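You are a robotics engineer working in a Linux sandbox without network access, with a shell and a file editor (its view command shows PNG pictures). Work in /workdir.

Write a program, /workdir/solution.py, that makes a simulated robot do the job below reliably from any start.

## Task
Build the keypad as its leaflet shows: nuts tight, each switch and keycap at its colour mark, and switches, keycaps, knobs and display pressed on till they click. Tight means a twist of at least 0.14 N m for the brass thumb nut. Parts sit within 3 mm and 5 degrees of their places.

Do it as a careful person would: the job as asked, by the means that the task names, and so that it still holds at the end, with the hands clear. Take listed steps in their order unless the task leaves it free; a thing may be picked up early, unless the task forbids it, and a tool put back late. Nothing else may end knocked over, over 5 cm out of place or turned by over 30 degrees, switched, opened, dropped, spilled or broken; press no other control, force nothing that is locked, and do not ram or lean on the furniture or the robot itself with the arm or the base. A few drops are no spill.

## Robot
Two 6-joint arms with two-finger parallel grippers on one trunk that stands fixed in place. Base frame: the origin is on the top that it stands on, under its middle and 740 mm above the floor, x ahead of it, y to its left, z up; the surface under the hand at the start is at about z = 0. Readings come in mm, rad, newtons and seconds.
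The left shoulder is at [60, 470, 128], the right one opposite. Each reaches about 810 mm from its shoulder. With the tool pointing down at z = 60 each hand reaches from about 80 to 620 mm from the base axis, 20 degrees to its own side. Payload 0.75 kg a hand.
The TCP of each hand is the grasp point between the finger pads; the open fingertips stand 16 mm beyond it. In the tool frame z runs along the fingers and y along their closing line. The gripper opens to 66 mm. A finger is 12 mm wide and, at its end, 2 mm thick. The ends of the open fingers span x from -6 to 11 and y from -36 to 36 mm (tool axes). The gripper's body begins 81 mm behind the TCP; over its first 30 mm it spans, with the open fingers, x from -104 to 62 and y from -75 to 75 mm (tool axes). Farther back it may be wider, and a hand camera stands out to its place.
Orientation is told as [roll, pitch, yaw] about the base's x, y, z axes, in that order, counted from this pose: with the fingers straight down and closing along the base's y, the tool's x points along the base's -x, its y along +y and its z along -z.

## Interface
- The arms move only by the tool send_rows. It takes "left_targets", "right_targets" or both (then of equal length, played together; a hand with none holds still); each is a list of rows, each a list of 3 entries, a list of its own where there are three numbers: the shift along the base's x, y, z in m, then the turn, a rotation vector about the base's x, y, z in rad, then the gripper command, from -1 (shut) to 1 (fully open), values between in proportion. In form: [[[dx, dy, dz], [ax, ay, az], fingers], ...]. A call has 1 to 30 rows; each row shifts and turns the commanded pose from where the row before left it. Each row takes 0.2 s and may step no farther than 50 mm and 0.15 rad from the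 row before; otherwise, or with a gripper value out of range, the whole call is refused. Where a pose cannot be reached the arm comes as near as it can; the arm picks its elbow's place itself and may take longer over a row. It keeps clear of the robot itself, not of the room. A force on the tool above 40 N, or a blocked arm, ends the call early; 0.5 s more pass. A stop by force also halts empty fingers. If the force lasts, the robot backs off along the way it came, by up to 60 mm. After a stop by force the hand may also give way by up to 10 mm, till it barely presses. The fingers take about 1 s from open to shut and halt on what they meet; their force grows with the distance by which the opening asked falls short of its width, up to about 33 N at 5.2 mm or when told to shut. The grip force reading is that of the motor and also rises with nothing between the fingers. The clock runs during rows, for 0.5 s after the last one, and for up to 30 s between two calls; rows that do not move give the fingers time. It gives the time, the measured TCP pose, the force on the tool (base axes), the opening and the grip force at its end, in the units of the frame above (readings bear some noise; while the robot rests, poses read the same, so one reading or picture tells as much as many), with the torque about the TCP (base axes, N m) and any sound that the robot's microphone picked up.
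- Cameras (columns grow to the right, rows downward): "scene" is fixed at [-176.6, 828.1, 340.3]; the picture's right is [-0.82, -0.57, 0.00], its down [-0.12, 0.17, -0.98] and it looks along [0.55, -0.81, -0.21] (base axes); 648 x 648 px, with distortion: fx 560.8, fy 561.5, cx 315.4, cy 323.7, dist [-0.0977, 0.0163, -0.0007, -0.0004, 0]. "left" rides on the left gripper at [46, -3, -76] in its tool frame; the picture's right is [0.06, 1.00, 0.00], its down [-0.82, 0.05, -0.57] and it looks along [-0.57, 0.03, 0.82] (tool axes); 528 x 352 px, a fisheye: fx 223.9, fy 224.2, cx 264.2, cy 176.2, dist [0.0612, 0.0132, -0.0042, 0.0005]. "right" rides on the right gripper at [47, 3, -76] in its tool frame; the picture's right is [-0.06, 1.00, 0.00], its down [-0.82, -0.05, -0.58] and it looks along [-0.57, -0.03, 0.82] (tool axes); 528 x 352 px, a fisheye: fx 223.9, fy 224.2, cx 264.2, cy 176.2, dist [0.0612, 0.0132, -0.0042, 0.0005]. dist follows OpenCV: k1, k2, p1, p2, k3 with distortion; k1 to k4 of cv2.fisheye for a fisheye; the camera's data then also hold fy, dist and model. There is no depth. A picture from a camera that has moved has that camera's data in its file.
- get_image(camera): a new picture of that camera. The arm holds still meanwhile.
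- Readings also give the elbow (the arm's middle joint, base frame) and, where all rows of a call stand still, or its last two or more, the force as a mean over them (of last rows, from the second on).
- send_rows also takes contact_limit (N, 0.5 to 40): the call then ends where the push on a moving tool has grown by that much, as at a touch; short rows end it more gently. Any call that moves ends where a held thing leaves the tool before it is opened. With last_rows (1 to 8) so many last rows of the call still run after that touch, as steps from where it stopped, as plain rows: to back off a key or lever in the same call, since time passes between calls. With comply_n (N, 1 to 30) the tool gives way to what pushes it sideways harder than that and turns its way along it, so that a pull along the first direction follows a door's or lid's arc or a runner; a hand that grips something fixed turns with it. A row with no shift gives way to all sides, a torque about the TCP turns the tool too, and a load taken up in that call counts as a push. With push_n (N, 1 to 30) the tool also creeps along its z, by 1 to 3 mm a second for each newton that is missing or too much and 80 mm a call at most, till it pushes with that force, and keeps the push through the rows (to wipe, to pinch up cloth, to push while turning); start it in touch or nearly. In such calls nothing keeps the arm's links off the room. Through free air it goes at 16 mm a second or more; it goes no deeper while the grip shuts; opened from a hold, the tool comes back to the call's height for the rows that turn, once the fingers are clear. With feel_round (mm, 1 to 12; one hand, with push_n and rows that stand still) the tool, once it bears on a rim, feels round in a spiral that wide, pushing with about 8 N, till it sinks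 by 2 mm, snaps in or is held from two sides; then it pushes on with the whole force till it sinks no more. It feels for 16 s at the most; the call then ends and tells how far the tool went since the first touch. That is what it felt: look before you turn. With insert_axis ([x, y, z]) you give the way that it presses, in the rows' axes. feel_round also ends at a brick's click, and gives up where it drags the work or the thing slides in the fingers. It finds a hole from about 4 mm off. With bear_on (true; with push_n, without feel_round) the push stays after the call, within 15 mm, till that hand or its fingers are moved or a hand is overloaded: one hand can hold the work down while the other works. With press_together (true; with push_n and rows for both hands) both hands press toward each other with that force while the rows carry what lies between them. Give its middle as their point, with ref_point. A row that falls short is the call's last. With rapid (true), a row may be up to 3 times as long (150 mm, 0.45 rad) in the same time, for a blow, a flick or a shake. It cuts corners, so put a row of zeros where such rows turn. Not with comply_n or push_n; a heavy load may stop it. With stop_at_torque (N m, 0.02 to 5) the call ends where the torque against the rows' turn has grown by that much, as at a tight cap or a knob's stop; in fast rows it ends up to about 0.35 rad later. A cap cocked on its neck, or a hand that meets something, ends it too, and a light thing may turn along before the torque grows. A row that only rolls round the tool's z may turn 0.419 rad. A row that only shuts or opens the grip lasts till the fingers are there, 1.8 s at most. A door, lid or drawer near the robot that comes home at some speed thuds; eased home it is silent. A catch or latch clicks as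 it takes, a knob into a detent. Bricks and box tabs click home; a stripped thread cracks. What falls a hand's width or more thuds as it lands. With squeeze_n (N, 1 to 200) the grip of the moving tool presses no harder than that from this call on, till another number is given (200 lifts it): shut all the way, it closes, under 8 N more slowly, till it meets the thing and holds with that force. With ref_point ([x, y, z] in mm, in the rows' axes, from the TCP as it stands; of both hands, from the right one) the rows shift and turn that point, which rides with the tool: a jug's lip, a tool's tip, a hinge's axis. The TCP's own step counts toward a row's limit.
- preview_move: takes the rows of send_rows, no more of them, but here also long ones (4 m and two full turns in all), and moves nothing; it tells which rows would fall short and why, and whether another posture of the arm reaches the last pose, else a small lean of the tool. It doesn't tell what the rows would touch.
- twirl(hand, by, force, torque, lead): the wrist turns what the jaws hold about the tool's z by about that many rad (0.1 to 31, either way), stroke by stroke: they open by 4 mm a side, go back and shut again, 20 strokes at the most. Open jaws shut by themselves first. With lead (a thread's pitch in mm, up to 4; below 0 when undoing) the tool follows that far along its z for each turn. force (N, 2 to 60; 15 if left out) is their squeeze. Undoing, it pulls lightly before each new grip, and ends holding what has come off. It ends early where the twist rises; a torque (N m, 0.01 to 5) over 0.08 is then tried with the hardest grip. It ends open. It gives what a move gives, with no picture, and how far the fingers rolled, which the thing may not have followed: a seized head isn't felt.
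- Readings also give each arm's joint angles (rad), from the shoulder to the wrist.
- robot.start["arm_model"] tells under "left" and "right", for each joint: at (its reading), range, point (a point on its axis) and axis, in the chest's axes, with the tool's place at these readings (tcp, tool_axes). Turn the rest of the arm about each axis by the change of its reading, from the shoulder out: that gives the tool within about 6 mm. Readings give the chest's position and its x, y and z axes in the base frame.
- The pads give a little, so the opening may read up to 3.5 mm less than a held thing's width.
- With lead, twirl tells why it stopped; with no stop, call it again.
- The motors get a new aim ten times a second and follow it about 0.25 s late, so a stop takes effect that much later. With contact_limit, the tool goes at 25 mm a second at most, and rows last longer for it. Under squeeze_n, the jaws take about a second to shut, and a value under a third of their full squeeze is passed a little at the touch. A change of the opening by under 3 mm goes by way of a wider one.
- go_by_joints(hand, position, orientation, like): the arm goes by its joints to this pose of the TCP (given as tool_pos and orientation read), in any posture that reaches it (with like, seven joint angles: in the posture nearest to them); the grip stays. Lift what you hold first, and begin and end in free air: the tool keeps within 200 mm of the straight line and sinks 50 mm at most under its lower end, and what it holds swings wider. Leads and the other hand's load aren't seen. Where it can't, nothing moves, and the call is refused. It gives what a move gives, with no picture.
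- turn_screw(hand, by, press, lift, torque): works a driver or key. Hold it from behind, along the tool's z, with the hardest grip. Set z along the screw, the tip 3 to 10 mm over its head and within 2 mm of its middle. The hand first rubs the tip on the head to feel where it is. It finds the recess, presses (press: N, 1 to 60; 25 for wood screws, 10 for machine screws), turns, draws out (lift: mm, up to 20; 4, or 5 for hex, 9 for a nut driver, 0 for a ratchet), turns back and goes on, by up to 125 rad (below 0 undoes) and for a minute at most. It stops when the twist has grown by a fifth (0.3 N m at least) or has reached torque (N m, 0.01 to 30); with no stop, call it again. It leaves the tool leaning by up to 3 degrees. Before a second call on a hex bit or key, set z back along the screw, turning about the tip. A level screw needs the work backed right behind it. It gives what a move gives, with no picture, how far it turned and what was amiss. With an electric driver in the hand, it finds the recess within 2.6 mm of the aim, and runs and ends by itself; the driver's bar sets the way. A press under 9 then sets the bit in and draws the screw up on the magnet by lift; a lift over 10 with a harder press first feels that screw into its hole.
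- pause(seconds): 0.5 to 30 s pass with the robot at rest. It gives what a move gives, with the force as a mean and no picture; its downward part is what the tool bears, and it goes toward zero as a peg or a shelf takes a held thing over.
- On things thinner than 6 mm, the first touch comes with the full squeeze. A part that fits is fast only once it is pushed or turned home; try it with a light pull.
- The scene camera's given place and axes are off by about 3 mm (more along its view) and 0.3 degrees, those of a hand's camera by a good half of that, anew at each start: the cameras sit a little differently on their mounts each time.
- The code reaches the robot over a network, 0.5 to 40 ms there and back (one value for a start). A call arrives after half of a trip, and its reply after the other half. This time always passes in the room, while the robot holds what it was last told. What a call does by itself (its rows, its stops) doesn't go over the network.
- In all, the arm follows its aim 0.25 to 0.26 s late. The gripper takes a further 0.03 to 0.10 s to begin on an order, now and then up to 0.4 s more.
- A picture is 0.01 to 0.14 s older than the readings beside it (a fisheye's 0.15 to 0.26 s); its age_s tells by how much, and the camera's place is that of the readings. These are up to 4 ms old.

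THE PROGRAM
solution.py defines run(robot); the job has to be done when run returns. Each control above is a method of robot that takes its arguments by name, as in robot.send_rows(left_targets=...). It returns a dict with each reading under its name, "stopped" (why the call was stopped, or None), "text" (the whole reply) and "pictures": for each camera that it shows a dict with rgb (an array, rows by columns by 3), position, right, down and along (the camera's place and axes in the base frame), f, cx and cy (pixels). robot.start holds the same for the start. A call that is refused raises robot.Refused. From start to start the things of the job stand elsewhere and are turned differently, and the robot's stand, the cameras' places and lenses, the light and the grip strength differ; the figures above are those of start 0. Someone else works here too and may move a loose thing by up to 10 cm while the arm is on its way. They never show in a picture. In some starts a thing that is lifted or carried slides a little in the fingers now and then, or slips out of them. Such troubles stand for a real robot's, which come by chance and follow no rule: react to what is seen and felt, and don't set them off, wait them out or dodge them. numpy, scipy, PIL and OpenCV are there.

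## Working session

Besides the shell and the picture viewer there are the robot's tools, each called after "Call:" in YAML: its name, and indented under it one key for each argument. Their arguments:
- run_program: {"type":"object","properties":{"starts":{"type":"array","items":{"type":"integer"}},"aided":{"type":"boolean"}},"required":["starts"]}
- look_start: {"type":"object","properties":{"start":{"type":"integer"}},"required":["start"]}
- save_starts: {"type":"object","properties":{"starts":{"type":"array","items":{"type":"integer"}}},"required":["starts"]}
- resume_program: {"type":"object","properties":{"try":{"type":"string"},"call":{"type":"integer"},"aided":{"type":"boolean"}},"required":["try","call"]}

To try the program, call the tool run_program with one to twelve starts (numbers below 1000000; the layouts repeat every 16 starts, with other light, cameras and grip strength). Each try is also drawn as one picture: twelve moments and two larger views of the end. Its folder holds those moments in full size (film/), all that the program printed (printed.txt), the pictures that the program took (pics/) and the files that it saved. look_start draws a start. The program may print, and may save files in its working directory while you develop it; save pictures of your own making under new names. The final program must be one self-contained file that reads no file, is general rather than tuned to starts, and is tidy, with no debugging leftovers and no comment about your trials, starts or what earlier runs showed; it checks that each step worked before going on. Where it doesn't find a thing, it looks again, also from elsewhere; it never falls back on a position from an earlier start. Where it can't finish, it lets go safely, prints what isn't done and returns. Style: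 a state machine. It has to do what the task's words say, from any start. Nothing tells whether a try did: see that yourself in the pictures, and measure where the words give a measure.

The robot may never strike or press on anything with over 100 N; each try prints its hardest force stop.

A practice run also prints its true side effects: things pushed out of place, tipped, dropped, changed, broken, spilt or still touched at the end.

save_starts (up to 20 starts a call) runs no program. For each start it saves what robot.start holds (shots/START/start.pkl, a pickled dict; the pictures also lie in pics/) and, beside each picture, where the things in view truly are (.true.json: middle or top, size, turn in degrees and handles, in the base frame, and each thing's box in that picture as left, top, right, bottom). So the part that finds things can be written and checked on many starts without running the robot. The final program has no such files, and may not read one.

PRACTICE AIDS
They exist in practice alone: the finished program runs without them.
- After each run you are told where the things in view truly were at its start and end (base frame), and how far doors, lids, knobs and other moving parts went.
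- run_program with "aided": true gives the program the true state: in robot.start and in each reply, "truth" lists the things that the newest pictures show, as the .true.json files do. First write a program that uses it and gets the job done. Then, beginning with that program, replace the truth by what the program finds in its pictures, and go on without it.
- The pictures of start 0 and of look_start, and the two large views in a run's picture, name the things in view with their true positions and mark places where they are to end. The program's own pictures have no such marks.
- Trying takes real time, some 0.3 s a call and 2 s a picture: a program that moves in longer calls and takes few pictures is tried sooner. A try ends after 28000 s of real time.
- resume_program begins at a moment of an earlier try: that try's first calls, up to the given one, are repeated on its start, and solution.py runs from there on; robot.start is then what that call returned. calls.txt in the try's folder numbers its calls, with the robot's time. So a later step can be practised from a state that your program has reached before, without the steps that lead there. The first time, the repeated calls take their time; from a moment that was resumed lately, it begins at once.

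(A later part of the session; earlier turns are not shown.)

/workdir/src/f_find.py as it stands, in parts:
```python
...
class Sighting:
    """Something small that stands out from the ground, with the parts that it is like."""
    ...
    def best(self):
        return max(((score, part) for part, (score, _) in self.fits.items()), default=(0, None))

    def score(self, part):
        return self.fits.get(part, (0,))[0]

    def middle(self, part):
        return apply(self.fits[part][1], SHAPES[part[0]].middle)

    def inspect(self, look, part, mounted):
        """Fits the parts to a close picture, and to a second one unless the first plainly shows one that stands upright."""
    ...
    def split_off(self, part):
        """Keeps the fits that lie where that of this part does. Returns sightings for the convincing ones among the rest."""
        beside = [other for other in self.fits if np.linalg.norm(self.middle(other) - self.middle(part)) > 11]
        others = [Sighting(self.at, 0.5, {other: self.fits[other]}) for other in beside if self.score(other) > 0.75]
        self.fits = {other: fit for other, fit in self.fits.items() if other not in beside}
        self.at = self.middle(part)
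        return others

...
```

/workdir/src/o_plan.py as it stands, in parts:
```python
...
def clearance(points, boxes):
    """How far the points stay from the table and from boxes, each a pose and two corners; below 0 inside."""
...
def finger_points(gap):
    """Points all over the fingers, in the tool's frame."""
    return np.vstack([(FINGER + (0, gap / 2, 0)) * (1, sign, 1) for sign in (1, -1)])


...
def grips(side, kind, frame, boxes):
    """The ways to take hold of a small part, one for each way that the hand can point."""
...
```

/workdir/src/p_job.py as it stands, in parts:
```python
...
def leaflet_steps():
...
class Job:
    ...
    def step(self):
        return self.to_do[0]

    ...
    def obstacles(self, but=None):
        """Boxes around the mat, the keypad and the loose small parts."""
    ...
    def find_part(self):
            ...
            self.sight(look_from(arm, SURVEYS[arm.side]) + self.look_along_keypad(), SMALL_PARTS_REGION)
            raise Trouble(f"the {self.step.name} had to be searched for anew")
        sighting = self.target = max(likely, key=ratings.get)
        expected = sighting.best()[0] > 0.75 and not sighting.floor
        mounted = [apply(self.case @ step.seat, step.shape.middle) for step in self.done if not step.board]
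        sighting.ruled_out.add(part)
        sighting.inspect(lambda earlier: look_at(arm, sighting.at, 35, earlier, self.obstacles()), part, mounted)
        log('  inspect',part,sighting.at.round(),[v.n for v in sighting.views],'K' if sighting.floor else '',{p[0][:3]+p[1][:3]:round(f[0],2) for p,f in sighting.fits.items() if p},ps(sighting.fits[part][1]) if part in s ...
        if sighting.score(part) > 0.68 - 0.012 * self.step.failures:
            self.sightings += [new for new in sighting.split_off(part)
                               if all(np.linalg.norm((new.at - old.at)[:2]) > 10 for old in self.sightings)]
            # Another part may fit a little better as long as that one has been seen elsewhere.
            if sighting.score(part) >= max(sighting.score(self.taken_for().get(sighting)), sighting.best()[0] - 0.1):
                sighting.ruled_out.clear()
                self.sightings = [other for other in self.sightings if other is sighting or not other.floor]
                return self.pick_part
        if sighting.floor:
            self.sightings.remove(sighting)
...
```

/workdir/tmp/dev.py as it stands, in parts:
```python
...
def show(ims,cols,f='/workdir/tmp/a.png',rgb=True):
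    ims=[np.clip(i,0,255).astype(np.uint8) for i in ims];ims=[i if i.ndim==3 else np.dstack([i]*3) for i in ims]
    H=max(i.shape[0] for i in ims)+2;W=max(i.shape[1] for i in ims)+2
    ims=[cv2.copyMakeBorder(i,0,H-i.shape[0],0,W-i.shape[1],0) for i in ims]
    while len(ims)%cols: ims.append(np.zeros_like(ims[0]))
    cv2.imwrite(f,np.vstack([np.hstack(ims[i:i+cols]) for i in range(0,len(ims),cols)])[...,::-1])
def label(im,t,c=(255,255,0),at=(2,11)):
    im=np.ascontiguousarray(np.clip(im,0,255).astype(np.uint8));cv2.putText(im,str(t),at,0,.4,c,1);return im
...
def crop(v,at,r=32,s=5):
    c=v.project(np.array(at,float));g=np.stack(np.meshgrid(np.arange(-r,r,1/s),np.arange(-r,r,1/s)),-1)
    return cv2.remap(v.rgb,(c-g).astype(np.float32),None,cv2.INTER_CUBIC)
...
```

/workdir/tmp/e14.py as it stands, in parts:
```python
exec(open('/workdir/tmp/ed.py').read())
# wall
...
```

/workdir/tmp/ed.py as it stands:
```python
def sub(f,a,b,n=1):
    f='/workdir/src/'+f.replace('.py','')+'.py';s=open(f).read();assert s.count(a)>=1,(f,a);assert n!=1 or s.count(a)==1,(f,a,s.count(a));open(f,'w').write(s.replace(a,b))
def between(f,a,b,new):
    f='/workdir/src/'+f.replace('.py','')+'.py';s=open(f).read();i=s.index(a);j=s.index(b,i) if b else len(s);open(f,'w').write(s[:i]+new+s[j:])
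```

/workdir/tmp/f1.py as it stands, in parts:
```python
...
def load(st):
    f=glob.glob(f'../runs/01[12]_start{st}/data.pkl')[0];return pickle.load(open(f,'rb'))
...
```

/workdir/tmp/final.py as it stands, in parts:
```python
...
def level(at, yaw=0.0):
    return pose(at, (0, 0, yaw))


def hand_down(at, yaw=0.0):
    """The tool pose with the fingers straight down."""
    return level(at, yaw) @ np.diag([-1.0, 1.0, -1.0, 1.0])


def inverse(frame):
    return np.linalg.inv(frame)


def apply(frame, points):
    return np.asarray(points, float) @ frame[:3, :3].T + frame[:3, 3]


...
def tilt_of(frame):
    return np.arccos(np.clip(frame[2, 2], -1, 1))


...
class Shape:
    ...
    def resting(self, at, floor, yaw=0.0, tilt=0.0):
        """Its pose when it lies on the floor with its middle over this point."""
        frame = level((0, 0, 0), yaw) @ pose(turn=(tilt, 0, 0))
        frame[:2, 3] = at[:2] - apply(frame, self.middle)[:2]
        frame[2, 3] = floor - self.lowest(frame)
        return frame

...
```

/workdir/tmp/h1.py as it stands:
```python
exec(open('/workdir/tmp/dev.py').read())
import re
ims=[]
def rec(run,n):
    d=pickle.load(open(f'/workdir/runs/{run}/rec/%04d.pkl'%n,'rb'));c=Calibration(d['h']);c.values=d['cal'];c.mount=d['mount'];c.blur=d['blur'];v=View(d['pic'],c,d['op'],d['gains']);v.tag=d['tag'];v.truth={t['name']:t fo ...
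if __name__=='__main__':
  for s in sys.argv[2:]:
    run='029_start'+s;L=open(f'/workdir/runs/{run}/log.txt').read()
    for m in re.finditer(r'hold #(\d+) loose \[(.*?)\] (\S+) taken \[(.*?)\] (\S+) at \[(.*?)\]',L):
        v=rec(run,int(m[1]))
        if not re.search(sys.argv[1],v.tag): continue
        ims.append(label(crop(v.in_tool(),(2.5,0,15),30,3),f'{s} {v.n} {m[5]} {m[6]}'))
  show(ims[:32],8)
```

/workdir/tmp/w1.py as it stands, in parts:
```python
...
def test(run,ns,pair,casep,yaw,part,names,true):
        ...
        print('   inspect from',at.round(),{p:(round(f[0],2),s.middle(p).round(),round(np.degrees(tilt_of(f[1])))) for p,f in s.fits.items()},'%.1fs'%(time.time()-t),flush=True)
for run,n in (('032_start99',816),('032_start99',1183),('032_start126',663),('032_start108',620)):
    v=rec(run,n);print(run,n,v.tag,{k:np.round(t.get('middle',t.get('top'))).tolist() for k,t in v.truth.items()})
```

```bash
cd /workdir; python3 - <<'EOF'
s=open('tmp/w1.py').read()
s=s[:s.index("for run,n in (('032_start99',816)")]
s+='''
if len(sys.argv)<2:
  for run,n in (('032_start99',816),('032_start99',1183),('032_start126',663),('032_start108',620)):
    v=rec(run,n);print(run,n,v.tag,[t for k,t in v.truth.items() if 'brown' in k and 'switch' in k or 'blue' in k and 'switch' in k or 'case' in k])
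'''
open('tmp/w1.py','w').write(s)
EOF
python3 tmp/w1.py | cut -c1-1200; sed -n 585,600p runs/032_start99/log.txt | cut -c1-200;  sed -n 345,356p runs/032_start126/log.txt | cut -c1-200; sed -n 311,330p runs/032_start108/log.txt | cut -c1-200
```

```text
032_start99 816 lose_part brown switch [{'name': 'keypad case', 'centre': [319.0, -12.0, 20.0], 'size': [244.0, 70.0, 24.0], 'yaw': -27.0, 'tilt': 0, 'foot_top_z': [8.0, 32.0]}, {'name': 'brown key switch', 'centre': [285.0, -15.0, 32.0], 'size': [16.0, 16.0, 15.0], 'yaw': -38.0, 'tilt': 91, 'foot_top_z': [21.0, 43.0]}, {'name': 'blue key switch', 'centre': [253.0, -390.0, 15.0], 'size': [16.0, 16.0, 15.0], 'yaw': -90.0, 'tilt': 0, 'foot_top_z': [8.0, 23.0]}]
032_start99 1183 lose_part blue switch [{'name': 'keypad case', 'centre': [319.0, -12.0, 20.0], 'size': [244.0, 70.0, 24.0], 'yaw': -27.0, 'tilt': 0, 'foot_top_z': [8.0, 32.0]}, {'name': 'brown key switch', 'centre': [284.0, -14.0, 32.0], 'size': [16.0, 16.0, 15.0], 'yaw': -26.0, 'tilt': 85, 'foot_top_z': [21.0, 43.0]}, {'name': 'blue key switch', 'centre': [302.0, -22.0, 32.0], 'size': [16.0, 16.0, 15.0], 'yaw': 58.0, 'tilt': 24, 'foot_top_z': [22.0, 42.0]}]
032_start126 663 lose_part brown switch [{'name': 'keypad case', 'centre': [318.0, -5.0, 20.0], 'size': [244.0, 70.0, 24.0], 'yaw': 153.0, 'tilt': 0, 'foot_top_z': [8.0, 32.0]}, {'name': 'brown key switch', 'centre': [358.0, 5.0, 33.0], 'size': [16.0, 16.0, 15.0], 'yaw': -126.0, 'tilt': 144, 'foot_top_z': [23.0, 44.0]}, {'name': 'blue key switch', 'centre': [268.0, -383.0, 15.0], 'size': [16.0, 16.0, 15.0], 'yaw': -50.0, 'tilt': 0, 'foot_top_z': [8.0, 23.0]}]
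032_start108 620 find_part red switch [{'name': 'keypad case', 'centre': [315.0, 0.0, 20.0], 'size': [244.0, 70.0, 24.0], 'yaw': -32.0, 'tilt': 0, 'foot_top_z': [8.0, 32.0]}, {'name': 'brown key switch', 'centre': [203.0, -132.0, 15.0], 'size': [16.0, 16.0, 15.0], 'yaw': 26.0, 'tilt': 0, 'foot_top_z': [8.0, 23.0]}, {'name': 'blue key switch', 'centre': [232.0, -419.0, 15.0], 'size': [16.0, 16.0, 15.0], 'yaw': -116.0, 'tilt': 0, 'foot_top_z': [8.0, 23.0]}]
recover blue switch #1174 t=2627 cpu=620 wall=4126
lose_part blue switch #1176 t=2629 cpu=620 wall=4129
the blue switch slipped out of the fingers
  awkward 0.13 goal None None
find_part blue switch #1183 t=2642 cpu=642 wall=4175
  inspect ('switch', 'blue') [298. -18.  32.] [1185, 1188] {'swiblu': 0.92, 'capblu': 0.58} [296.8 -20.5  24.8] [ 0.1 20.9 59. ]
pick_part blue switch #1188 t=2675 cpu=651 wall=4222
  grip cost 1.23 direct False gap 30.6 [300.2 -15.   47. ] [ 0.1  0.9 59. ]
  pre #1190 [296.7 -21.   24.9] [-0.5 23.6 59. ] 0.91
    land 0 [ 0.2  0.1 -0.7  0.  -0.3 -0.2]
  pre #1192 [296.8 -21.2  25. ] [-1.1 24.  58.8] 0.90
    land 0 [-2.  -2.1 -6.4 -0.8  0.7  0.5]
    land 1 [-1.4 -1.3 -5.8 -1.   0.1 -0.5]
    land 2 [-0.2 -1.1 -5.3 -0.4 -0.  -0.1]
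    land 3 [ 0.8 -0.8 -5.6 -0.5  0.3  0.2]
TROUBLE the fingers missed the blue switch 
recover brown switch #653 t=1323 cpu=174 wall=2136
lose_part brown switch #655 t=1326 cpu=174 wall=2138
the brown switch slipped out of the fingers
  awkward 0.00 goal None None
find_part brown switch #663 t=1342 cpu=191 wall=2183
  inspect ('switch', 'brown') [362. -10.  28.] [665, 668] {'swired': 0.93, 'swibro': 0.72, 'capred': 0.64, 'capbro': 0.35} [357.1   4.2  37.7] [ 139.7    1.5 -124.9]
find_part brown switch #668 t=1373 cpu=199 wall=2223
  #669 preview_move  | every row is in reach
  #672 preview_move  | every row is in reach
  inspect ('switch', 'brown') [172.  44.  12.] [671, 674] {'capbro': 0.37, 'capwhi': 0.41} 
find_part brown switch #674 t=1389 cpu=205 wall=2245
  #675 preview_move  | every row is in reach
recover red switch #560 t=1070 cpu=94 wall=1766
lose_part red switch #562 t=1073 cpu=94 wall=1768
the red switch slipped out of the fingers
  awkward 0.31 goal None None
find_part red switch #570 t=1090 cpu=112 wall=1816
  inspect ('switch', 'red') [ 174. -178.   12.] [572, 574] {'swiyel': 0.74, 'capyel': 0.52} 
find_part red switch #574 t=1117 cpu=120 wall=1862
  inspect ('switch', 'red') [271.  62.  12.] [576, 578] {'swigre': 0.36, 'capgre': 0.44} 
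find_part red switch #578 t=1135 cpu=128 wall=1897
TROUBLE the red switch had to be searched for anew 
trouble in find_part: the red switch had to be searched for anew
recover red switch #610 t=1188 cpu=159 wall=2006
  awkward 0.31 goal None None
find_part red switch #612 t=1220 cpu=159 wall=2031
  #613 preview_move  | every row is in reach
  inspect ('switch', 'red') [ 174. -178.   12.] [615, 618] {'swiyel': 0.72, 'capyel': 0.46} 
find_part red switch #618 t=1234 cpu=166 wall=2058
  inspect ('switch', 'red') [ 342. -107.   12.] [620, 622] {'swired': 0.87, 'capgre': 0.9} [ 320.7 -118.9   19.4] [139.5  -0.4 105. ]
find_part red switch #622 t=1250 cpu=173 wall=2083
TROUBLE the red switch had to be searched for anew 
```

```bash
cd /workdir; cat >> tmp/w1.py <<'EOF'
else:
  N=['brass nut']
  if sys.argv[1]=='a':
    test('032_start99',(812,814,816),None,[315.4,-7.8,11],-27,('switch','brown'),N+['red switch'],(285,-12,30))
    test('032_start99',(1179,1181,1183),(1185,1188),[315.4,-7.8,11],-27,('switch','blue'),N+['red switch'],(298,-18,32))
    test('032_start99',(1179,1181,1183),(1185,1188),[315.4,-7.8,11],-27,('switch','brown'),N+['red switch'],(282,-11,31))
  else:
    test('032_start126',(658,661,663),(665,668),[312.5,-2,9.8],153.1,('switch','brown'),N+['red switch'],(355,8,33))
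    test('032_start126',(658,661,663),None,[312.5,-2,9.8],153.1,('switch','white'),N+['red switch'],(0,0,0))
    test('032_start126',(658,661,663),None,[312.5,-2,9.8],153.1,('cap','green'),N+['red switch'],(0,0,0))
    s=Sighting(np.array([342,-107,12.]),.5,{},False);it=iter([rec('032_start108',n) for n in (620,622)]);t=time.time()
    s.inspect(lambda e:next(it),('switch','red'),[])
    print({p:(round(f[0],2),s.middle(p).round(),round(np.degrees(tilt_of(f[1])))) for p,f in s.fits.items()},time.time()-t)
    print([(o.at.round(),o.best()) for o in s.split_off(('switch','red'))])
EOF
python3 tmp/w1.py a > tmp/w1a.txt 2>&1 & python3 tmp/w1.py b; wait; cat tmp/w1a.txt
```

```text
032_start126 ('switch', 'brown') true (355, 8, 33) strays 33.8s [(array([361., -12.,  24.]), 0.69, False), (array([351.,   8.,  32.]), 0.66, False), (array([255.,  46.,  33.]), 0.54, False)]
   inspect from [361. -12.  24.] {('switch', 'brown'): (0.72, array([353.,   7.,  32.]), 139), ('cap', 'brown'): (0.48, array([354.,   6.,  33.]), 14)} 8.8s
   inspect from [361.   3.  33.] {('switch', 'brown'): (0.73, array([353.,   7.,  32.]), 138), ('cap', 'brown'): (0.49, array([354.,   6.,  32.]), 16)} 7.3s
032_start126 ('switch', 'white') true (0, 0, 0) strays 35.2s [(array([242.,  51.,  25.]), 0.61, False), (array([297.,  23.,  27.]), 0.54, False), (array([275.,  33.,  24.]), 0.48, False)]
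032_start126 ('cap', 'green') true (0, 0, 0) strays 22.7s [(array([399., -36.,  42.]), 0.69, False), (array([341., -39.,  28.]), 0.5, False), (array([295.,  24.,  26.]), 0.48, False)]
{('cap', 'green'): (0.99, array([ 342., -107.,   13.]), 0)} 0.21131515502929688
032_start99 ('switch', 'brown') true (285, -12, 30) strays 36.4s [(array([266.,   3.,  25.]), 0.62, False), (array([276., -13.,  30.]), 0.59, False), (array([364., -53.,  44.]), 0.58, False)]
032_start99 ('switch', 'blue') true (298, -18, 32) strays 31.6s [(array([298., -18.,  32.]), 0.89, True)]
   inspect from [298. -18.  32.] {('switch', 'blue'): (0.92, array([298., -18.,  32.]), 21), ('cap', 'blue'): (0.59, array([299., -18.,  32.]), 13)} 8.6s
   inspect from [304. -23.  32.] {('switch', 'blue'): (0.92, array([298., -18.,  32.]), 21), ('cap', 'blue'): (0.59, array([299., -18.,  32.]), 14)} 8.0s
032_start99 ('switch', 'brown') true (282, -11, 31) strays 31.6s [(array([265.,   3.,  25.]), 0.63, False), (array([379., -61.,  26.]), 0.57, False), (array([367., -54.,  40.]), 0.54, False)]
   inspect from [265.   3.  25.] {('switch', 'brown'): (0.61, array([280.,  -9.,  31.]), 92), ('cap', 'brown'): (0.49, array([277., -10.,  26.]), 103)} 7.6s
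   inspect from [288. -16.  31.] {('switch', 'brown'): (0.56, array([278.,  -8.,  27.]), 98), ('cap', 'brown'): (0.48, array([280.,  -7.,  30.]), 110)} 8.3sTraceback (most recent call last):
  File "/workdir/tmp/w1.py", line 35, in <module>
    print([(o.at.round(),o.best()) for o in s.split_off(('switch','red'))])
                                            ~~~~~~~~~~~^^^^^^^^^^^^^^^^^^
  File "/workdir/src/f_find.py", line 257, in split_off
    beside = [other for other in self.fits if np.linalg.norm(self.middle(other) - self.middle(part)) > 11]
                                                                                  ~~~~~~~~~~~^^^^^^
  File "/workdir/src/f_find.py", line 239, in middle
    return apply(self.fits[part][1], SHAPES[part[0]].middle)
                 ~~~~~~~~~^^^^^^
KeyError: ('switch', 'red')
```

```bash
cd /workdir; cat > tmp/w2.py <<'EOF'
__name__='x'
exec(open('/workdir/tmp/h1.py').read())
ims=[]
for run,ns,at in (('032_start99',(812,814,816,1185,1188),(283,-11,31)),('032_start126',(658,661,663,665,668),(354,7,33))):
    for n in ns: ims.append(label(crop(rec(run,n),at,40,3),f'{run[-3:]} {n}'))
show(ims,5)
EOF
python3 tmp/w2.py; sed -n 1,209p src/e_small.py
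```

```text
# ---------------------------------------------------------------- the small parts, fitted by drawing them

BODY, BLACK = 0, 1
FINE = 3    # drawn points to a pixel's side
# Colour differences count more than differences of brightness.
CONTRAST = np.array([(0.35, 0.35, 0.35), (0.9, -0.9, 0), (0.5, 0.5, -1.0)], np.float32)


# The colour of each paint where the mat is MAT_GREY, and the least and the most light that it gives back.
PAINTS = {"red": ((172, 58, 52), 0.35, 1.5), "brown": ((118, 71, 48), 0.35, 1.4),
          "blue": ((56, 90, 160), 0.35, 1.5), "white": ((188, 182, 172), 0.5, 1.5),
          "green": ((60, 126, 68), 0.35, 1.5), "yellow": ((188, 150, 52), 0.35, 1.5),
          "brass": ((140, 103, 30), 0.25, 2.0), "grey": ((150, 149, 148), 0.3, 1.7),
          "purple": ((100, 62, 160), 0.3, 1.5), "black": ((40, 39, 38), 0.2, 1.3)}


def nearest_shade(colours, paint):
    """The nearest colours that a paint can take in light, shade and gloss."""
    colour, least, most = PAINTS[paint]
    metric = CONTRAST.T @ CONTRAST
    toward, white = metric @ colour / (colour @ metric @ colour), metric.sum(axis=0) / metric.sum()
    gloss = 0
    for _ in range(4):
        shade = np.clip((colours - gloss) @ toward, least, most)[..., None] * colour
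        gloss = np.clip((colours - shade) @ white, 0, 50)[..., None]
    return shade + gloss


def misfit(difference):
    """A robust measure of colour differences."""
    return np.log1p(np.sum((difference @ CONTRAST.T) ** 2, axis=-1) / 15 ** 2)


def shaded(background, rgb):
    """The background, darkened where a shadow explains the picture better."""
    share = np.sum(rgb * background, axis=-1) / (np.sum(background ** 2, axis=-1) + 1)
    return background * np.clip(share, 0.75, 1)[..., None]


class Shape:
    """A stack of solids, each given as (lower ring, upper ring, material, dark inlay or None)."""

    def __init__(self, solids, period, rests, mirrors=False):
        self.period, self.rests = period, rests     # the turn after which it looks alike; tilts it can lie at
        self.mirrors = mirrors                      # whether its top may glare
        self.materials, self.faces, corners = [BODY], [], []
        for lower, upper, material, inlay in solids:
            count, group = len(lower), max(1, len(lower) // 6)
            faces = [([lower[i], lower[(i + 1) % count], upper[(i + 1) % count], upper[i]], material, i % group == 0)
                     for i in range(count)]
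            faces += [(lower[::-1], material, True), (upper, material, True)]
            faces += [] if inlay is None else [(inlay, BLACK, True)]
            for ring, face_material, own_colour in faces:
                if own_colour:
                    self.materials.append(face_material)
                span = slice(len(corners), len(corners) + len(ring))
                self.faces.append((span, len(self.materials) - 1, lower[0, 2], upper[0, 2]))
                corners.extend(ring)
        self.corners, self.materials = np.array(corners), np.array(self.materials)
        self.anchors = np.array([self.corners[face[0]][0] for face in self.faces])
        self.normals = np.array([np.cross(*np.diff(self.corners[face[0]][:3], axis=0)) for face in self.faces])
        self.spans = np.array([face[2:] for face in self.faces])
        # Colours to draw it in when only its edges matter.
        self.inks = np.zeros((len(self.materials) - 1, 3))
        for face, normal in zip(self.faces, unit(self.normals)):
            shade = 25 * abs(normal[2]) + 10 * bool(period) * abs(normal[0])
            self.inks[face[1] - 1] = np.array((100, 100, 100) if self.materials[face[1]] == BODY else (20, 20, 20)) + shade
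        self.height = self.corners[:, 2].max()
        self.middle = np.array([0, 0, self.height / 2])
        self.size = np.ptp(self.corners, axis=0)

    def resting(self, at, floor, yaw=0.0, tilt=0.0):
        """Its pose when it lies on the floor with its middle over this point."""
        frame = level((0, 0, 0), yaw) @ pose(turn=(tilt, 0, 0))
        frame[:2, 3] = at[:2] - apply(frame, self.middle)[:2]
        frame[2, 3] = floor - self.lowest(frame)
        return frame

    def lowest(self, frame):
        return apply(frame, self.corners)[:, 2].min()

    def moved(self, frame, step):
        """The pose nudged about the part's middle."""
        return nudged(frame @ pose(self.middle), step) @ pose(-self.middle)


class Patch:
    """The piece of a picture around a small part."""

    def __init__(self, view, at, radius):
        self.view = view
        self.scale = view.focal[0] / np.linalg.norm(at - view.camera[:3, 3])
        half = int(radius * self.scale) + 4
        self.corner, self.size = np.round(view.project(at)) - half, 2 * half + 1
        grid = self.corner + np.stack(np.meshgrid(np.arange(self.size), np.arange(self.size)), axis=-1)
        self.rgb, self.free = sample(view.rgb, grid), view.shows(grid).astype(np.float32)
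        cell = np.arange(self.size * FINE) // FINE
        self.cells = (cell[:, None] * self.size + cell).ravel()

    def _draw(self, shape, frame, inks):
        """A finely drawn picture of the part, each face in its ink."""
        pixels = (self.view.project(apply(frame, shape.corners)) - self.corner + 0.5) * FINE - 0.5
        pixels = np.round(np.clip(pixels, -3000, 3000) * 8).astype(np.int32)
        eye = (self.view.camera[:3, 3] - frame[:3, 3]) @ frame[:3, :3]
        facing = np.flatnonzero(np.sum((eye - shape.anchors) * shape.normals, axis=1) > 0)
        farness = np.abs(np.clip(eye[2], shape.spans[facing, 0], shape.spans[facing, 1]) - eye[2])
        canvas = np.zeros((self.size * FINE, self.size * FINE, len(inks[0])), np.uint8)
        for index in facing[np.argsort(-farness, kind="stable")]:
            span, label = shape.faces[index][:2]
            cv2.fillConvexPoly(canvas, pixels[span], inks[label - 1], shift=3)
        return canvas

    def cover(self, shape, frame):
        """Each pixel's share of the background and of each face."""
        count = len(shape.materials)
        labels = self._draw(shape, frame, [(label,) for label in range(1, count)]).ravel()
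        shares = np.bincount(self.cells * count + labels, minlength=self.size ** 2 * count).astype(np.float32)
        return cv2.GaussianBlur(shares.reshape(self.size, self.size, count) / FINE ** 2, (0, 0), self.view.blur)

    def paint(self, shape, frame, colours, background):
        """The picture that the part would give."""
        drawn = self._draw(shape, frame, np.c_[colours / 1.25, np.full(len(colours), 255)].tolist())
        drawn = cv2.resize(drawn, (self.size, self.size), interpolation=cv2.INTER_AREA).astype(np.float32)
        drawn = cv2.GaussianBlur(drawn, (0, 0), self.view.blur)
        return 1.25 * drawn[..., :3] + (1 - drawn[..., 3:] / 255) * background

    def around(self, cover, margin):
        """The pixels on the part or within margin mm of it."""
        outside = (cover[..., 0] > 0.5).astype(np.uint8)
        return cv2.distanceTransform(outside, cv2.DIST_L2, 3) < margin * self.scale + 2 * self.view.blur + 0.5

    def filled_in(self, hole):
        """The picture with the hole filled in from its surroundings."""
        total = np.dstack([self.rgb, np.ones_like(self.free)]) * (~hole * self.free)[..., None]
        near = cv2.GaussianBlur(total, (0, 0), 1.5)
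        total = near + 0.02 * cv2.blur(near, (11, 11)) + 1e-4 * total.mean(axis=(0, 1))
        return total[..., :3] / (total[..., 3:] + 1e-12)

    def face_colours(self, cover, background, shape, paint):
        """The colour of each face that explains the picture best, kept near what its paint can look like."""
        faces = cover[..., 1:].reshape(self.size ** 2, -1)
        rest = (self.rgb - cover[..., :1] * background).reshape(-1, 3)
        weighted = faces.T * self.free.ravel()
        overlap, seen = weighted @ faces, weighted @ rest
        mean = seen.sum(axis=0) / (overlap.sum() + 1e-6)
        colours = np.linalg.solve(overlap + 0.3 * np.eye(len(overlap)), seen + 0.3 * mean)
        allowed = np.where(shape.materials[1:, None] == BLACK, nearest_shade(colours, "black"),
                           nearest_shade(colours, paint))
        if shape.mirrors and colours[-2:].max() > 1.1 * MAT_GREY:
            allowed[-2:] = colours[-2:]
        return np.clip(allowed + np.clip(colours - allowed, -6, 6), 0, 315)


def fit_shape(patches, part, frame, spreads, margins=(3, 3, 2, 1, 0, 0, 0), prior=None):
    """Fits a small part's pose to pictures, from coarse to fine.

    spreads tells how far the pose may be off the prior; 0 holds a value. A margin tells, for one round,
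    how far the pose may still be off."""
    shape, prior = SHAPES[part[0]], frame if prior is None else prior
    spreads = np.array(spreads, float)
    free = np.flatnonzero(spreads)
    step = step_to(prior @ pose(shape.middle), frame @ pose(shape.middle))
    probes = np.array([1, 1, 1.5, 0.1, 0.1, 0.1]) * 0.7 / patches[0].scale
    for margin in margins:
        slopes, errors = [], []
        for patch in patches:
            cover = patch.cover(shape, shape.moved(prior, step))
            region = patch.around(cover, margin)
            background = patch.filled_in(region)
            colours = patch.face_colours(cover, background, shape, part[1])

            def filtered(image):
                image = image @ CONTRAST.T * patch.free[..., None]
                if margin:
                    image = cv2.GaussianBlur(image, (0, 0), 0.5 * margin * patch.scale)
                else:
                    image = image - 0.8 * cv2.blur(image, (9, 9))
                return image[region].ravel()

            def drawn(offset):
                return patch.paint(shape, shape.moved(prior, step + offset), colours, background)

            errors.append(filtered(drawn(0) - patch.rgb))
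            slopes.append([filtered(drawn(probe / 2) - drawn(-probe / 2)) / probe.sum() for probe in np.diag(probes)[free]])
        change = robust_step(np.hstack(slopes).T, np.concatenate(errors), 40.0 if margin else 15.0, step[free],
                             spreads[free] / 4)
        limit = (3 + 2 * margin) * probes[free]
        step[free] += np.clip(1.3 * change, -limit, limit)
    return shape.moved(prior, step)


# tilts at which a part can lie are in degrees
SHAPES = {
    "switch": Shape([(square(12.2, 12.2, 0), square(13.8, 13.8, 1), BLACK, None),
                     (square(13.8, 13.8, 1), square(13.8, 13.8, 5), BLACK, None),
                     (square(15.6, 15.6, 5), square(13.9, 13.9, 11), BODY, square(7, 7, 11)),
                     (square(3.9, 1.3, 11), square(3.9, 1.3, 15), BODY, None),
                     (square(1.3, 3.9, 11), square(1.3, 3.9, 15), BODY, None)], np.pi / 2, (0, 30, 70, 96, 120, 144)),
    "cap": Shape([(square(17.4, 17.4, 0), square(13.2, 13.2, 9.4), BODY, square(4.4, 4.4, 0)[::-1])], np.pi / 2,
                 (0, 20, 40, 102, 180)),
    "nut": Shape([(circle(11, 0), circle(11, 3.6), BODY, circle(5.5, 0)[::-1]),
                  (circle(19.6, 3.6), circle(19.6, 13), BODY, circle(5.5, 13))], 0, (0, 25, 90, 115, 180), True),
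    "knob": Shape([(circle(20, 0), circle(20, 12.8), BODY, None),
                   (circle(20, 12.8), circle(17.6, 14), BODY, None)], 0, (0, 25, 90), True),
    "display": Shape([(square(37.5, 17.6, 0), square(37.5, 17.6, 9), BODY, square(31.9, 11.8, 9))], np.pi,
                     (0, 25, 90, 180), True),
}
```

View /workdir/tmp/a.png

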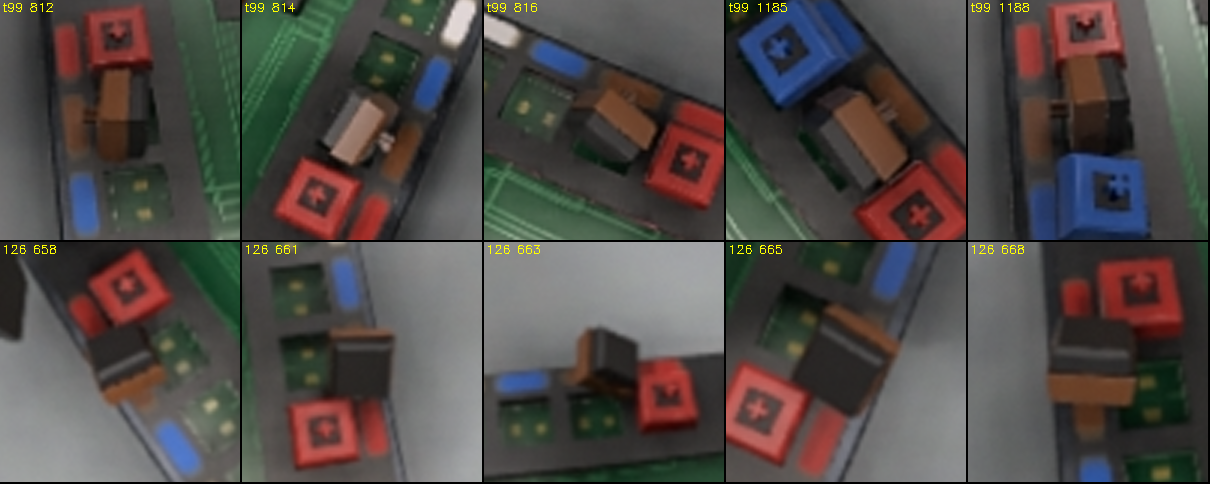

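```bash
cd /workdir; cat > tmp/w3.py <<'EOF'
__name__='x'
exec(open('/workdir/tmp/h1.py').read())
def fals(run,pair,casep,yaw,names,parts):
    case=level(casep,np.radians(yaw));done=[s for s in leaflet_steps() if not s.board and s.name in names]
    mounted=[apply(case@s.seat,s.shape.middle) for s in done]
    for part in parts:
        at=apply(case,(KEY_X[part[1]],STUD_Y-5,21))
        s=Sighting(at.copy(),.5,{},False,case[2,3]+STRAY_FLOOR);it=iter([rec(run,n) for n in pair]);t=time.time()
        s.inspect(lambda e:next(it),part,mounted)
        print(run,part,{p:(round(f[0],2),apply(inverse(case),s.middle(p)).round(),round(np.degrees(tilt_of(f[1])))) for p,f in s.fits.items()},'%.1fs'%(time.time()-t),flush=True)
N=['brass nut','red switch']
if sys.argv[1]=='a':
    fals('032_start99',(1185,1188),[315.4,-7.8,11],-27,N,[('switch',c) for c in ('red','white','green','yellow')])
    fals('032_start99',(812,816),[315.4,-7.8,11],-27,N,[('switch',c) for c in ('blue','brown','white')])
else:
    fals('032_start126',(665,668),[312.5,-2,9.8],153.1,N,[('switch',c) for c in ('red','blue','white','green','yellow')]+[('cap','red')])
EOF
python3 tmp/w3.py a > tmp/w1a.txt 2>&1 & python3 tmp/w3.py b; wait; cat tmp/w1a.txt
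```

```text
032_start126 ('switch', 'red') {('switch', 'brown'): (0.72, array([-32., -27.,  22.]), 139)} 10.5s
032_start126 ('switch', 'blue') {('switch', 'blue'): (0.45, array([-11., -30.,   9.]), 106), ('switch', 'white'): (0.4, array([ -2., -22.,  38.]), 152), ('cap', 'blue'): (0.51, array([ -9., -27.,   6.]), 104)} 10.3s
032_start126 ('switch', 'white') {('cap', 'white'): (np.float64(0.43), array([ 10., -27.,   7.]), 104)} 5.3s
032_start126 ('switch', 'green') {('switch', 'green'): (0.29, array([ 30., -23.,  13.]), 124)} 6.8s
032_start126 ('switch', 'yellow') {('switch', 'yellow'): (0.25, array([ 56., -17.,  39.]), 65), ('cap', 'yellow'): (0.34, array([ 58., -17.,  40.]), 112), ('cap', 'green'): (0.36, array([ 29., -21.,  43.]), 11)} 8.6s
032_start126 ('cap', 'red') {('switch', 'brown'): (0.72, array([-32., -27.,  22.]), 139)} 9.0s
032_start99 ('switch', 'red') {} 10.1s
032_start99 ('switch', 'white') {('switch', 'blue'): (0.91, array([-11., -17.,  21.]), 23), ('switch', 'white'): (np.float64(0.4), array([ 10., -25.,   9.]), 107), ('cap', 'blue'): (0.5, array([-10., -18.,  22.]), 5)} 8.3s
032_start99 ('switch', 'green') {('switch', 'green'): (0.38, array([ 29., -25.,  11.]), 106)} 4.5s
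032_start99 ('switch', 'yellow') {('switch', 'yellow'): (0.31, array([ 60., -12.,  41.]), 67), ('cap', 'yellow'): (0.4, array([ 66., -14.,  33.]), 173)} 8.5s
032_start99 ('switch', 'blue') {('switch', 'blue'): (0.39, array([-10., -32.,   7.]), 113), ('cap', 'blue'): (0.49, array([-10., -30.,   9.]), 102)} 6.6s
032_start99 ('switch', 'brown') {('switch', 'brown'): (0.46, array([-33., -17.,  18.]), 95), ('cap', 'brown'): (0.39, array([-32., -23.,  15.]), 36)} 6.2s
032_start99 ('switch', 'white') {('cap', 'white'): (np.float64(0.56), array([  9., -22.,  10.]), 34)} 5.7s
```

```bash
cd /workdir; grep -n "slipped\|DONE\|TROUBLE\|heard" runs/032_start96/log.txt | sed -n 1,200p | cut -c1-150 | awk 'NR>28' | head -60; grep -n "273.9" runs/032_start96/log.txt | head
```

```text
613:TROUBLE the right arm was stopped on its way: stopped in row 13 (right hand): the held thing left the tool; the commanded pose is now the measured
617:the white cap slipped out of the fingers
629:  #983 send_rows  | heard: pop
630:  #985 send_rows  | heard: pop
647:  #1019 send_rows  | heard: pop
649:  #1021 send_rows  | heard: snap
652:DONE yellow switch failures 0
662:  #1046 send_rows  | heard: pop
663:  #1047 send_rows  | heard: snap
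667:DONE yellow switch failures 0
678:  #1079 send_rows  | heard: pop
680:  #1081 send_rows  | heard: snap
683:DONE green switch failures 0
695:  #1107 send_rows  | heard: pop
697:  #1110 send_rows  | heard: snap
700:DONE white switch failures 0
713:DONE blue cap failures 0
727:DONE brown cap failures 0
738:  #1185 send_rows  | heard: pop
739:  #1186 send_rows  | heard: snap
740:  #1188 send_rows  | heard: pop
744:TROUBLE the red cap popped out 
760:DONE red cap failures 1
813:  #1302 send_rows  | heard: snap
817:DONE white cap failures 7
827:  #1326 send_rows  | heard: pop
831:TROUBLE the white cap popped out 
846:DONE white cap failures 8
867:  #1384 send_rows  | heard: snap
871:DONE green cap failures 0
881:  #1408 send_rows  | heard: pop
885:TROUBLE the green cap popped out 
901:DONE green cap failures 1
922:  #1470 send_rows  | heard: snap
926:DONE yellow cap failures 0
937:  #1494 send_rows  | heard: pop
938:  #1495 send_rows  | heard: pop
940:  #1497 send_rows  | heard: snap, snap
943:DONE yellow cap failures 0
965:  #1528 send_rows  | heard: snap
969:DONE purple display failures 0
982:DONE purple display failures 0
1003:  #1602 send_rows  | heard: snap
1007:DONE grey knob failures 0
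1021:DONE grey knob failures 0
1043:  #1677 send_rows  | heard: snap
1047:DONE grey knob failures 0
1061:DONE grey knob failures 0
623:  pre #977 [273.9 -64.5  17.2] [-179.7    0.3  124. ] 0.95
625:  pre #979 [273.9 -64.5  17.3] [-179.6    0.7  124. ] 0.77
```

```bash
cd /workdir; python3 - <<'EOF'
exec(open('/workdir/tmp/ed.py').read())
sub('p_job','''        if sighting.score(part) > 0.68 - 0.012 * self.step.failures:
''','''        # On the keypad, a part's dark edges hardly show.
        if sighting.score(part) > max((0.55 if sighting.floor else 0.68) - 0.012 * self.step.failures, 0.48):
''')
EOF
cat > tmp/w4.py <<'EOF'
__name__='x'
exec(open('/workdir/tmp/h1.py').read())
class R: 
    start=pickle.load(open('/workdir/shots/0/start.pkl','rb')) if os.path.exists('/workdir/shots/0/start.pkl') else None
def job(casep,yaw,n):
    J=Job(R);J.case=level(casep,np.radians(yaw));J.mat=np.array([(150,-470,0),(480,-470,0),(480,400,0),(150,400,0.)]);J.done=J.to_do[:n];return J
def E(p,e): 
    F=np.eye(4);F[:3,3]=p;F[:3,:3]=Rotation.from_euler('xyz',e,degrees=True).as_matrix();return F
def ps(F): return '%s %s'%(F[:3,3].round(1),np.degrees(Rotation.from_matrix(F[:3,:3]).as_euler('xyz')).round(1))
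def t(J,kind,F):
    t0=time.time();B=J.obstacles();G=sorted(grips('right',kind,F,B),key=first);print(kind,'local',apply(inverse(J.case),apply(F,SHAPES[kind].middle)).round(),len(G),'%.1fs'%(time.time()-t0))
    for g in G[:3]:
        T=g.part@g.tool;print('   %.2f'%g.cost,'gap %.0f w %.0f'%(g.gap,g.width),g.direct,ps(inverse(J.case)@T@hand_down((0,0,0))),'clear %.1f body %.1f'%(clearance(apply(T,finger_points(g.gap)),B),clearance(apply(T,GRIPPER_BODY),B)))
t(job([309.4,-15,9.3],-36,14),'cap',E([273.9,-64.5,17.2],[-179.7,.3,124]))
J=job([315.4,-7.8,11],-27,6)
t(J,'switch',E([296.8,-20.5,24.8],[0.1,20.9,59]))
t(J,'switch',SHAPES['switch'].resting(apply(J.case,(KEY_X['brown'],-17,0)),23,np.radians(-27),np.radians(92)))
t(job([312.5,-2,9.8],153.1,6),'switch',E([357.1,4.2,37.7],[139.7,1.5,-124.9]))
t(J,'switch',SHAPES['switch'].resting(np.array([300,-250,0.]),8,.3,0))
J=job([315.4,-7.8,11],-27,14)
t(J,'cap',SHAPES['cap'].resting(apply(J.case,(KEY_X['white'],10,0)),23,np.radians(10),np.radians(102)))
t(J,'cap',SHAPES['cap'].resting(apply(J.case,(KEY_X['white'],-44,0)),8,np.radians(10),np.radians(180)))
t(J,'cap',SHAPES['cap'].resting(apply(J.case,(KEY_X['white']+5,-15,0)),33,np.radians(10),np.radians(20)))
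EOF
ls shots | head -3; python3 tmp/w4.py; sed -n 617,632p runs/032_start96/log.txt | cut -c1-200
```

```text
0
1
10
cap local [  0. -61.   3.] 83 3.1s
   3.59 gap 32 w 17 False [  8.2 -63.7  18.7] [  0.4 -39.7 159.7] clear 2.0 body 38.0
   3.59 gap 32 w 17 False [ -2.5 -68.7  18.7] [ -0.4 -39.7  70.2] clear 2.0 body 42.6
   3.73 gap 34 w 19 False [  1.8 -57.7  16.4] [ 0.  0. 66.] clear 1.5 body 65.4
switch local [-11. -17.  21.] 100 2.6s
   1.11 gap 31 w 16 False [-10.3 -13.4  33.9] [ 0.1  0.9 86. ] clear 1.4 body 85.8
   1.23 gap 31 w 16 False [-10.1 -10.8  35.1] [ 0.1 10.9 86. ] clear 2.6 body 84.2
   1.40 gap 31 w 16 False [-10.5 -16.   36.4] [ 0.1 -9.1 85.9] clear 2.7 body 86.2
switch local [-29. -17.  20.] 80 1.9s
   3.88 gap 31 w 16 False [-32.1 -16.6  34.9] [  0.   0. 177.] clear 2.4 body 90.1
   3.88 gap 31 w 16 False [-25.1 -17.   34.9] [ 0.  0. -3.] clear 2.4 body 86.7
   4.07 gap 32 w 16 False [-25.3 -15.8  34.9] [ 0.  0. 12.] clear 2.4 body 86.3
switch local [-32. -27.  22.] 67 1.2s
   3.26 gap 31 w 16 False [-33.4 -26.   35.8] [  1.5  -9.7 171.7] clear 1.6 body 78.0
   3.28 gap 31 w 16 False [-26.5 -27.   34.6] [-1.5  9.7 -8.3] clear 1.6 body 67.0
   3.30 gap 31 w 16 False [-35.7 -25.7  35.4] [  1.5   0.3 172. ] clear 2.4 body 89.6
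switch local [  96. -223.    4.] 111 1.9s
   0.00 gap 31 w 16 True [  98.7 -220.4   20.7] [ 0.   0.  44.2] clear 7.5 body 104.7
   0.00 gap 31 w 16 True [  93.8 -220.3   20.7] [  0.    0.  134.2] clear 7.5 body 104.7
   0.00 gap 31 w 16 True [  98.7 -225.3   20.7] [  0.    0.  -45.8] clear 7.5 body 104.7
cap local [10. 10. 20.] 74 1.8s
   3.26 gap 24 w 17 False [ 9.4 10.2 35.1] [  0. -12. 127.] clear 0.8 body 72.9
   3.53 gap 24 w 17 False [11.9  6.8 34.6] [ -0.   2. -53.] clear 0.6 body 84.6
   3.62 gap 24 w 17 False [13.5  4.7 33.7] [ -0.  12. -53.] clear 0.3 body 77.8
cap local [ 10. -44.   2.] 82 1.9s
   5.36 gap 40 w 19 False [  9.4 -45.9  17.2] [  0.  -20.1  87. ] clear 2.0 body 74.0
   5.44 gap 40 w 19 False [  9.7 -40.5  16.9] [ 0.  0. 87.] clear 0.8 body 66.3
   5.82 gap 38 w 19 False [ 10.2 -47.2  20.9] [  0.  -20.1 102. ] clear 1.1 body 76.8
cap local [ 15. -15.  29.] 103 2.9s
   1.39 gap 32 w 17 False [ 20.5 -22.9  46.2] [  0.  20. -53.] clear 1.9 body 87.9
   1.40 gap 32 w 17 False [ 16.5 -17.6  48.6] [  0. -20. 127.] clear 1.9 body 87.4
   1.55 gap 32 w 17 False [ 18.5 -20.2  47.8] [  0. -30. 127.] clear 2.4 body 80.5
the white cap slipped out of the fingers
  awkward 0.15 goal None None
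find_part white cap #971 t=1860 cpu=245 wall=3094
  inspect ('cap', 'white') [274. -64.  12.] [973, 975] {'swiwhi': 0.81, 'capwhi': 1.11} [273.8 -64.5  17. ] [-177.2   -0.3   33.8]
pick_part white cap #975 t=1881 cpu=253 wall=3123
  grip cost 3.54 direct False gap 32.4 [271.5 -61.2  28.2] [  0.4 -27.2 -56.3]
  pre #977 [273.9 -64.5  17.2] [-179.7    0.3  124. ] 0.95
    land 0 [-0.2 -0.2  0.4 -0.1  0.3 -0.1]
  pre #979 [273.9 -64.5  17.3] [-179.6    0.7  124. ] 0.77
    land 0 [-0.3 -0.5 -4.4 -0.2  0.5  0.1]
    land 1 [-0.1  0.9 -2.6  0.2  0.1  0.3]
    land 2 [-0.3 -0.4 -3.3 -0.2  0.3 -0.2]
  #983 send_rows  | heard: pop
  #985 send_rows  | heard: pop
  shut 17.0 off [-1.18 -2.31  0.36  0.02 -0.   -0.01]
set_part_down white cap #986 t=1913 cpu=254 wall=3160
```

```bash
cd /workdir; sed -n 700,760p runs/032_start96/log.txt | grep -v "land\|case #\|on seat" | cut -c1-210;  sed -n 817,846p runs/032_start96/log.txt | grep -v "land\|case #\|on seat" | cut -c1-210; sed -n 926,944p runs/032_start96/log.txt | grep -v "land\|case #\|on seat" | cut -c1-210
```

```text
DONE white switch failures 0
  awkward 0.08 goal None None
check_part blue cap #1113 t=2098 cpu=261 wall=3531
press_again blue cap #1115 t=2105 cpu=261 wall=3538
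  regrip 16.3 -2
    press lightly 0.0 0.1/1 0.5/5 0.6/10 0.6/11 0.6/13 0.6/14 0.7/16
  pressed again -2
  drawn up 2.0 -2
  down again -0.3 -2
    variant 0.5
DONE blue cap failures 0
  awkward 0.05 goal None None
check_part brown cap #1139 t=2139 cpu=261 wall=3597
press_again brown cap #1141 t=2140 cpu=261 wall=3602
  regrip 16.7 -2
    press lightly 0.0 0.5/3 1.6/6 1.7/10 1.7/11 1.7/13 1.7/14 1.7/16 1.8/19
  pressed again -2
  drawn up 1.8 -2
  down again -0.3 -2
    variant 0.5
DONE brown cap failures 0
  awkward 0.04 goal None None
check_part red cap #1169 t=2180 cpu=262 wall=3692
press_again red cap #1171 t=2182 cpu=262 wall=3696
  regrip 16.6 -2
    press lightly 0.0 0.0/5 0.0/8 0.0/8 0.0/10
  pressed again -2
  #1185 send_rows  | heard: pop
  #1186 send_rows  | heard: snap
  #1188 send_rows  | heard: pop
  drawn up 1.5 -3
  down again -0.5 -3
    variant 0.5
TROUBLE the red cap popped out 
trouble in press_again: the red cap popped out
recover red cap #1193 t=2215 cpu=262 wall=3760
  awkward 0.02 goal None None
check_part red cap #1195 t=2218 cpu=262 wall=3763
press_again red cap #1197 t=2219 cpu=262 wall=3766
  regrip 16.3 -3
    press lightly 0.0 0.1/3 0.3/6 0.3/9 0.4/10 0.4/12 0.4/14 0.4/16 0.5/18
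  pressed again -3
  drawn up 1.5 -3
  down again -0.5 -3
    variant 0
DONE red cap failures 1
DONE white cap failures 7
  awkward 0.11 goal None None
check_part white cap #1307 t=2437 cpu=297 wall=4101
press_again white cap #1309 t=2438 cpu=298 wall=4104
  regrip 16.5 -3
    press lightly 0.0 0.1/3 0.1/8 0.1/10 0.1/11 0.1/14 0.2/16 0.3/18
  pressed again -3
  #1326 send_rows  | heard: pop
  drawn up 2.2 -4
  down again -0.4 -4
    variant 0
TROUBLE the white cap popped out 
trouble in press_again: the white cap popped out
recover white cap #1333 t=2472 cpu=298 wall=4196
  awkward 0.11 goal None None
check_part white cap #1335 t=2474 cpu=298 wall=4199
press_again white cap #1337 t=2477 cpu=298 wall=4204
  regrip 16.3 -4
    press lightly 0.0 0.1/2 0.4/8 0.4/8 0.5/12 0.4/9 0.5/14 0.6/16
  pressed again -4
  drawn up 2.0 -4
  down again 0.1 -4
    variant 0
DONE white cap failures 8
DONE yellow cap failures 0
  awkward 0.19 goal None None
check_part yellow cap #1473 t=2686 cpu=308 wall=4654
press_again yellow cap #1475 t=2688 cpu=308 wall=4657
  regrip 16.8 -5
    press lightly 0.0 0.0/3 0.1/8 0.0/6 0.1/11 0.1/13 0.1/15 0.2/17
  pressed again -5
  #1494 send_rows  | heard: pop
  #1495 send_rows  | heard: pop
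  drawn up 2.5 -7
  #1497 send_rows  | heard: snap, snap
  down again -0.1 -5
    variant 0.5
DONE yellow cap failures 0
  awkward 0.20 goal None None
```

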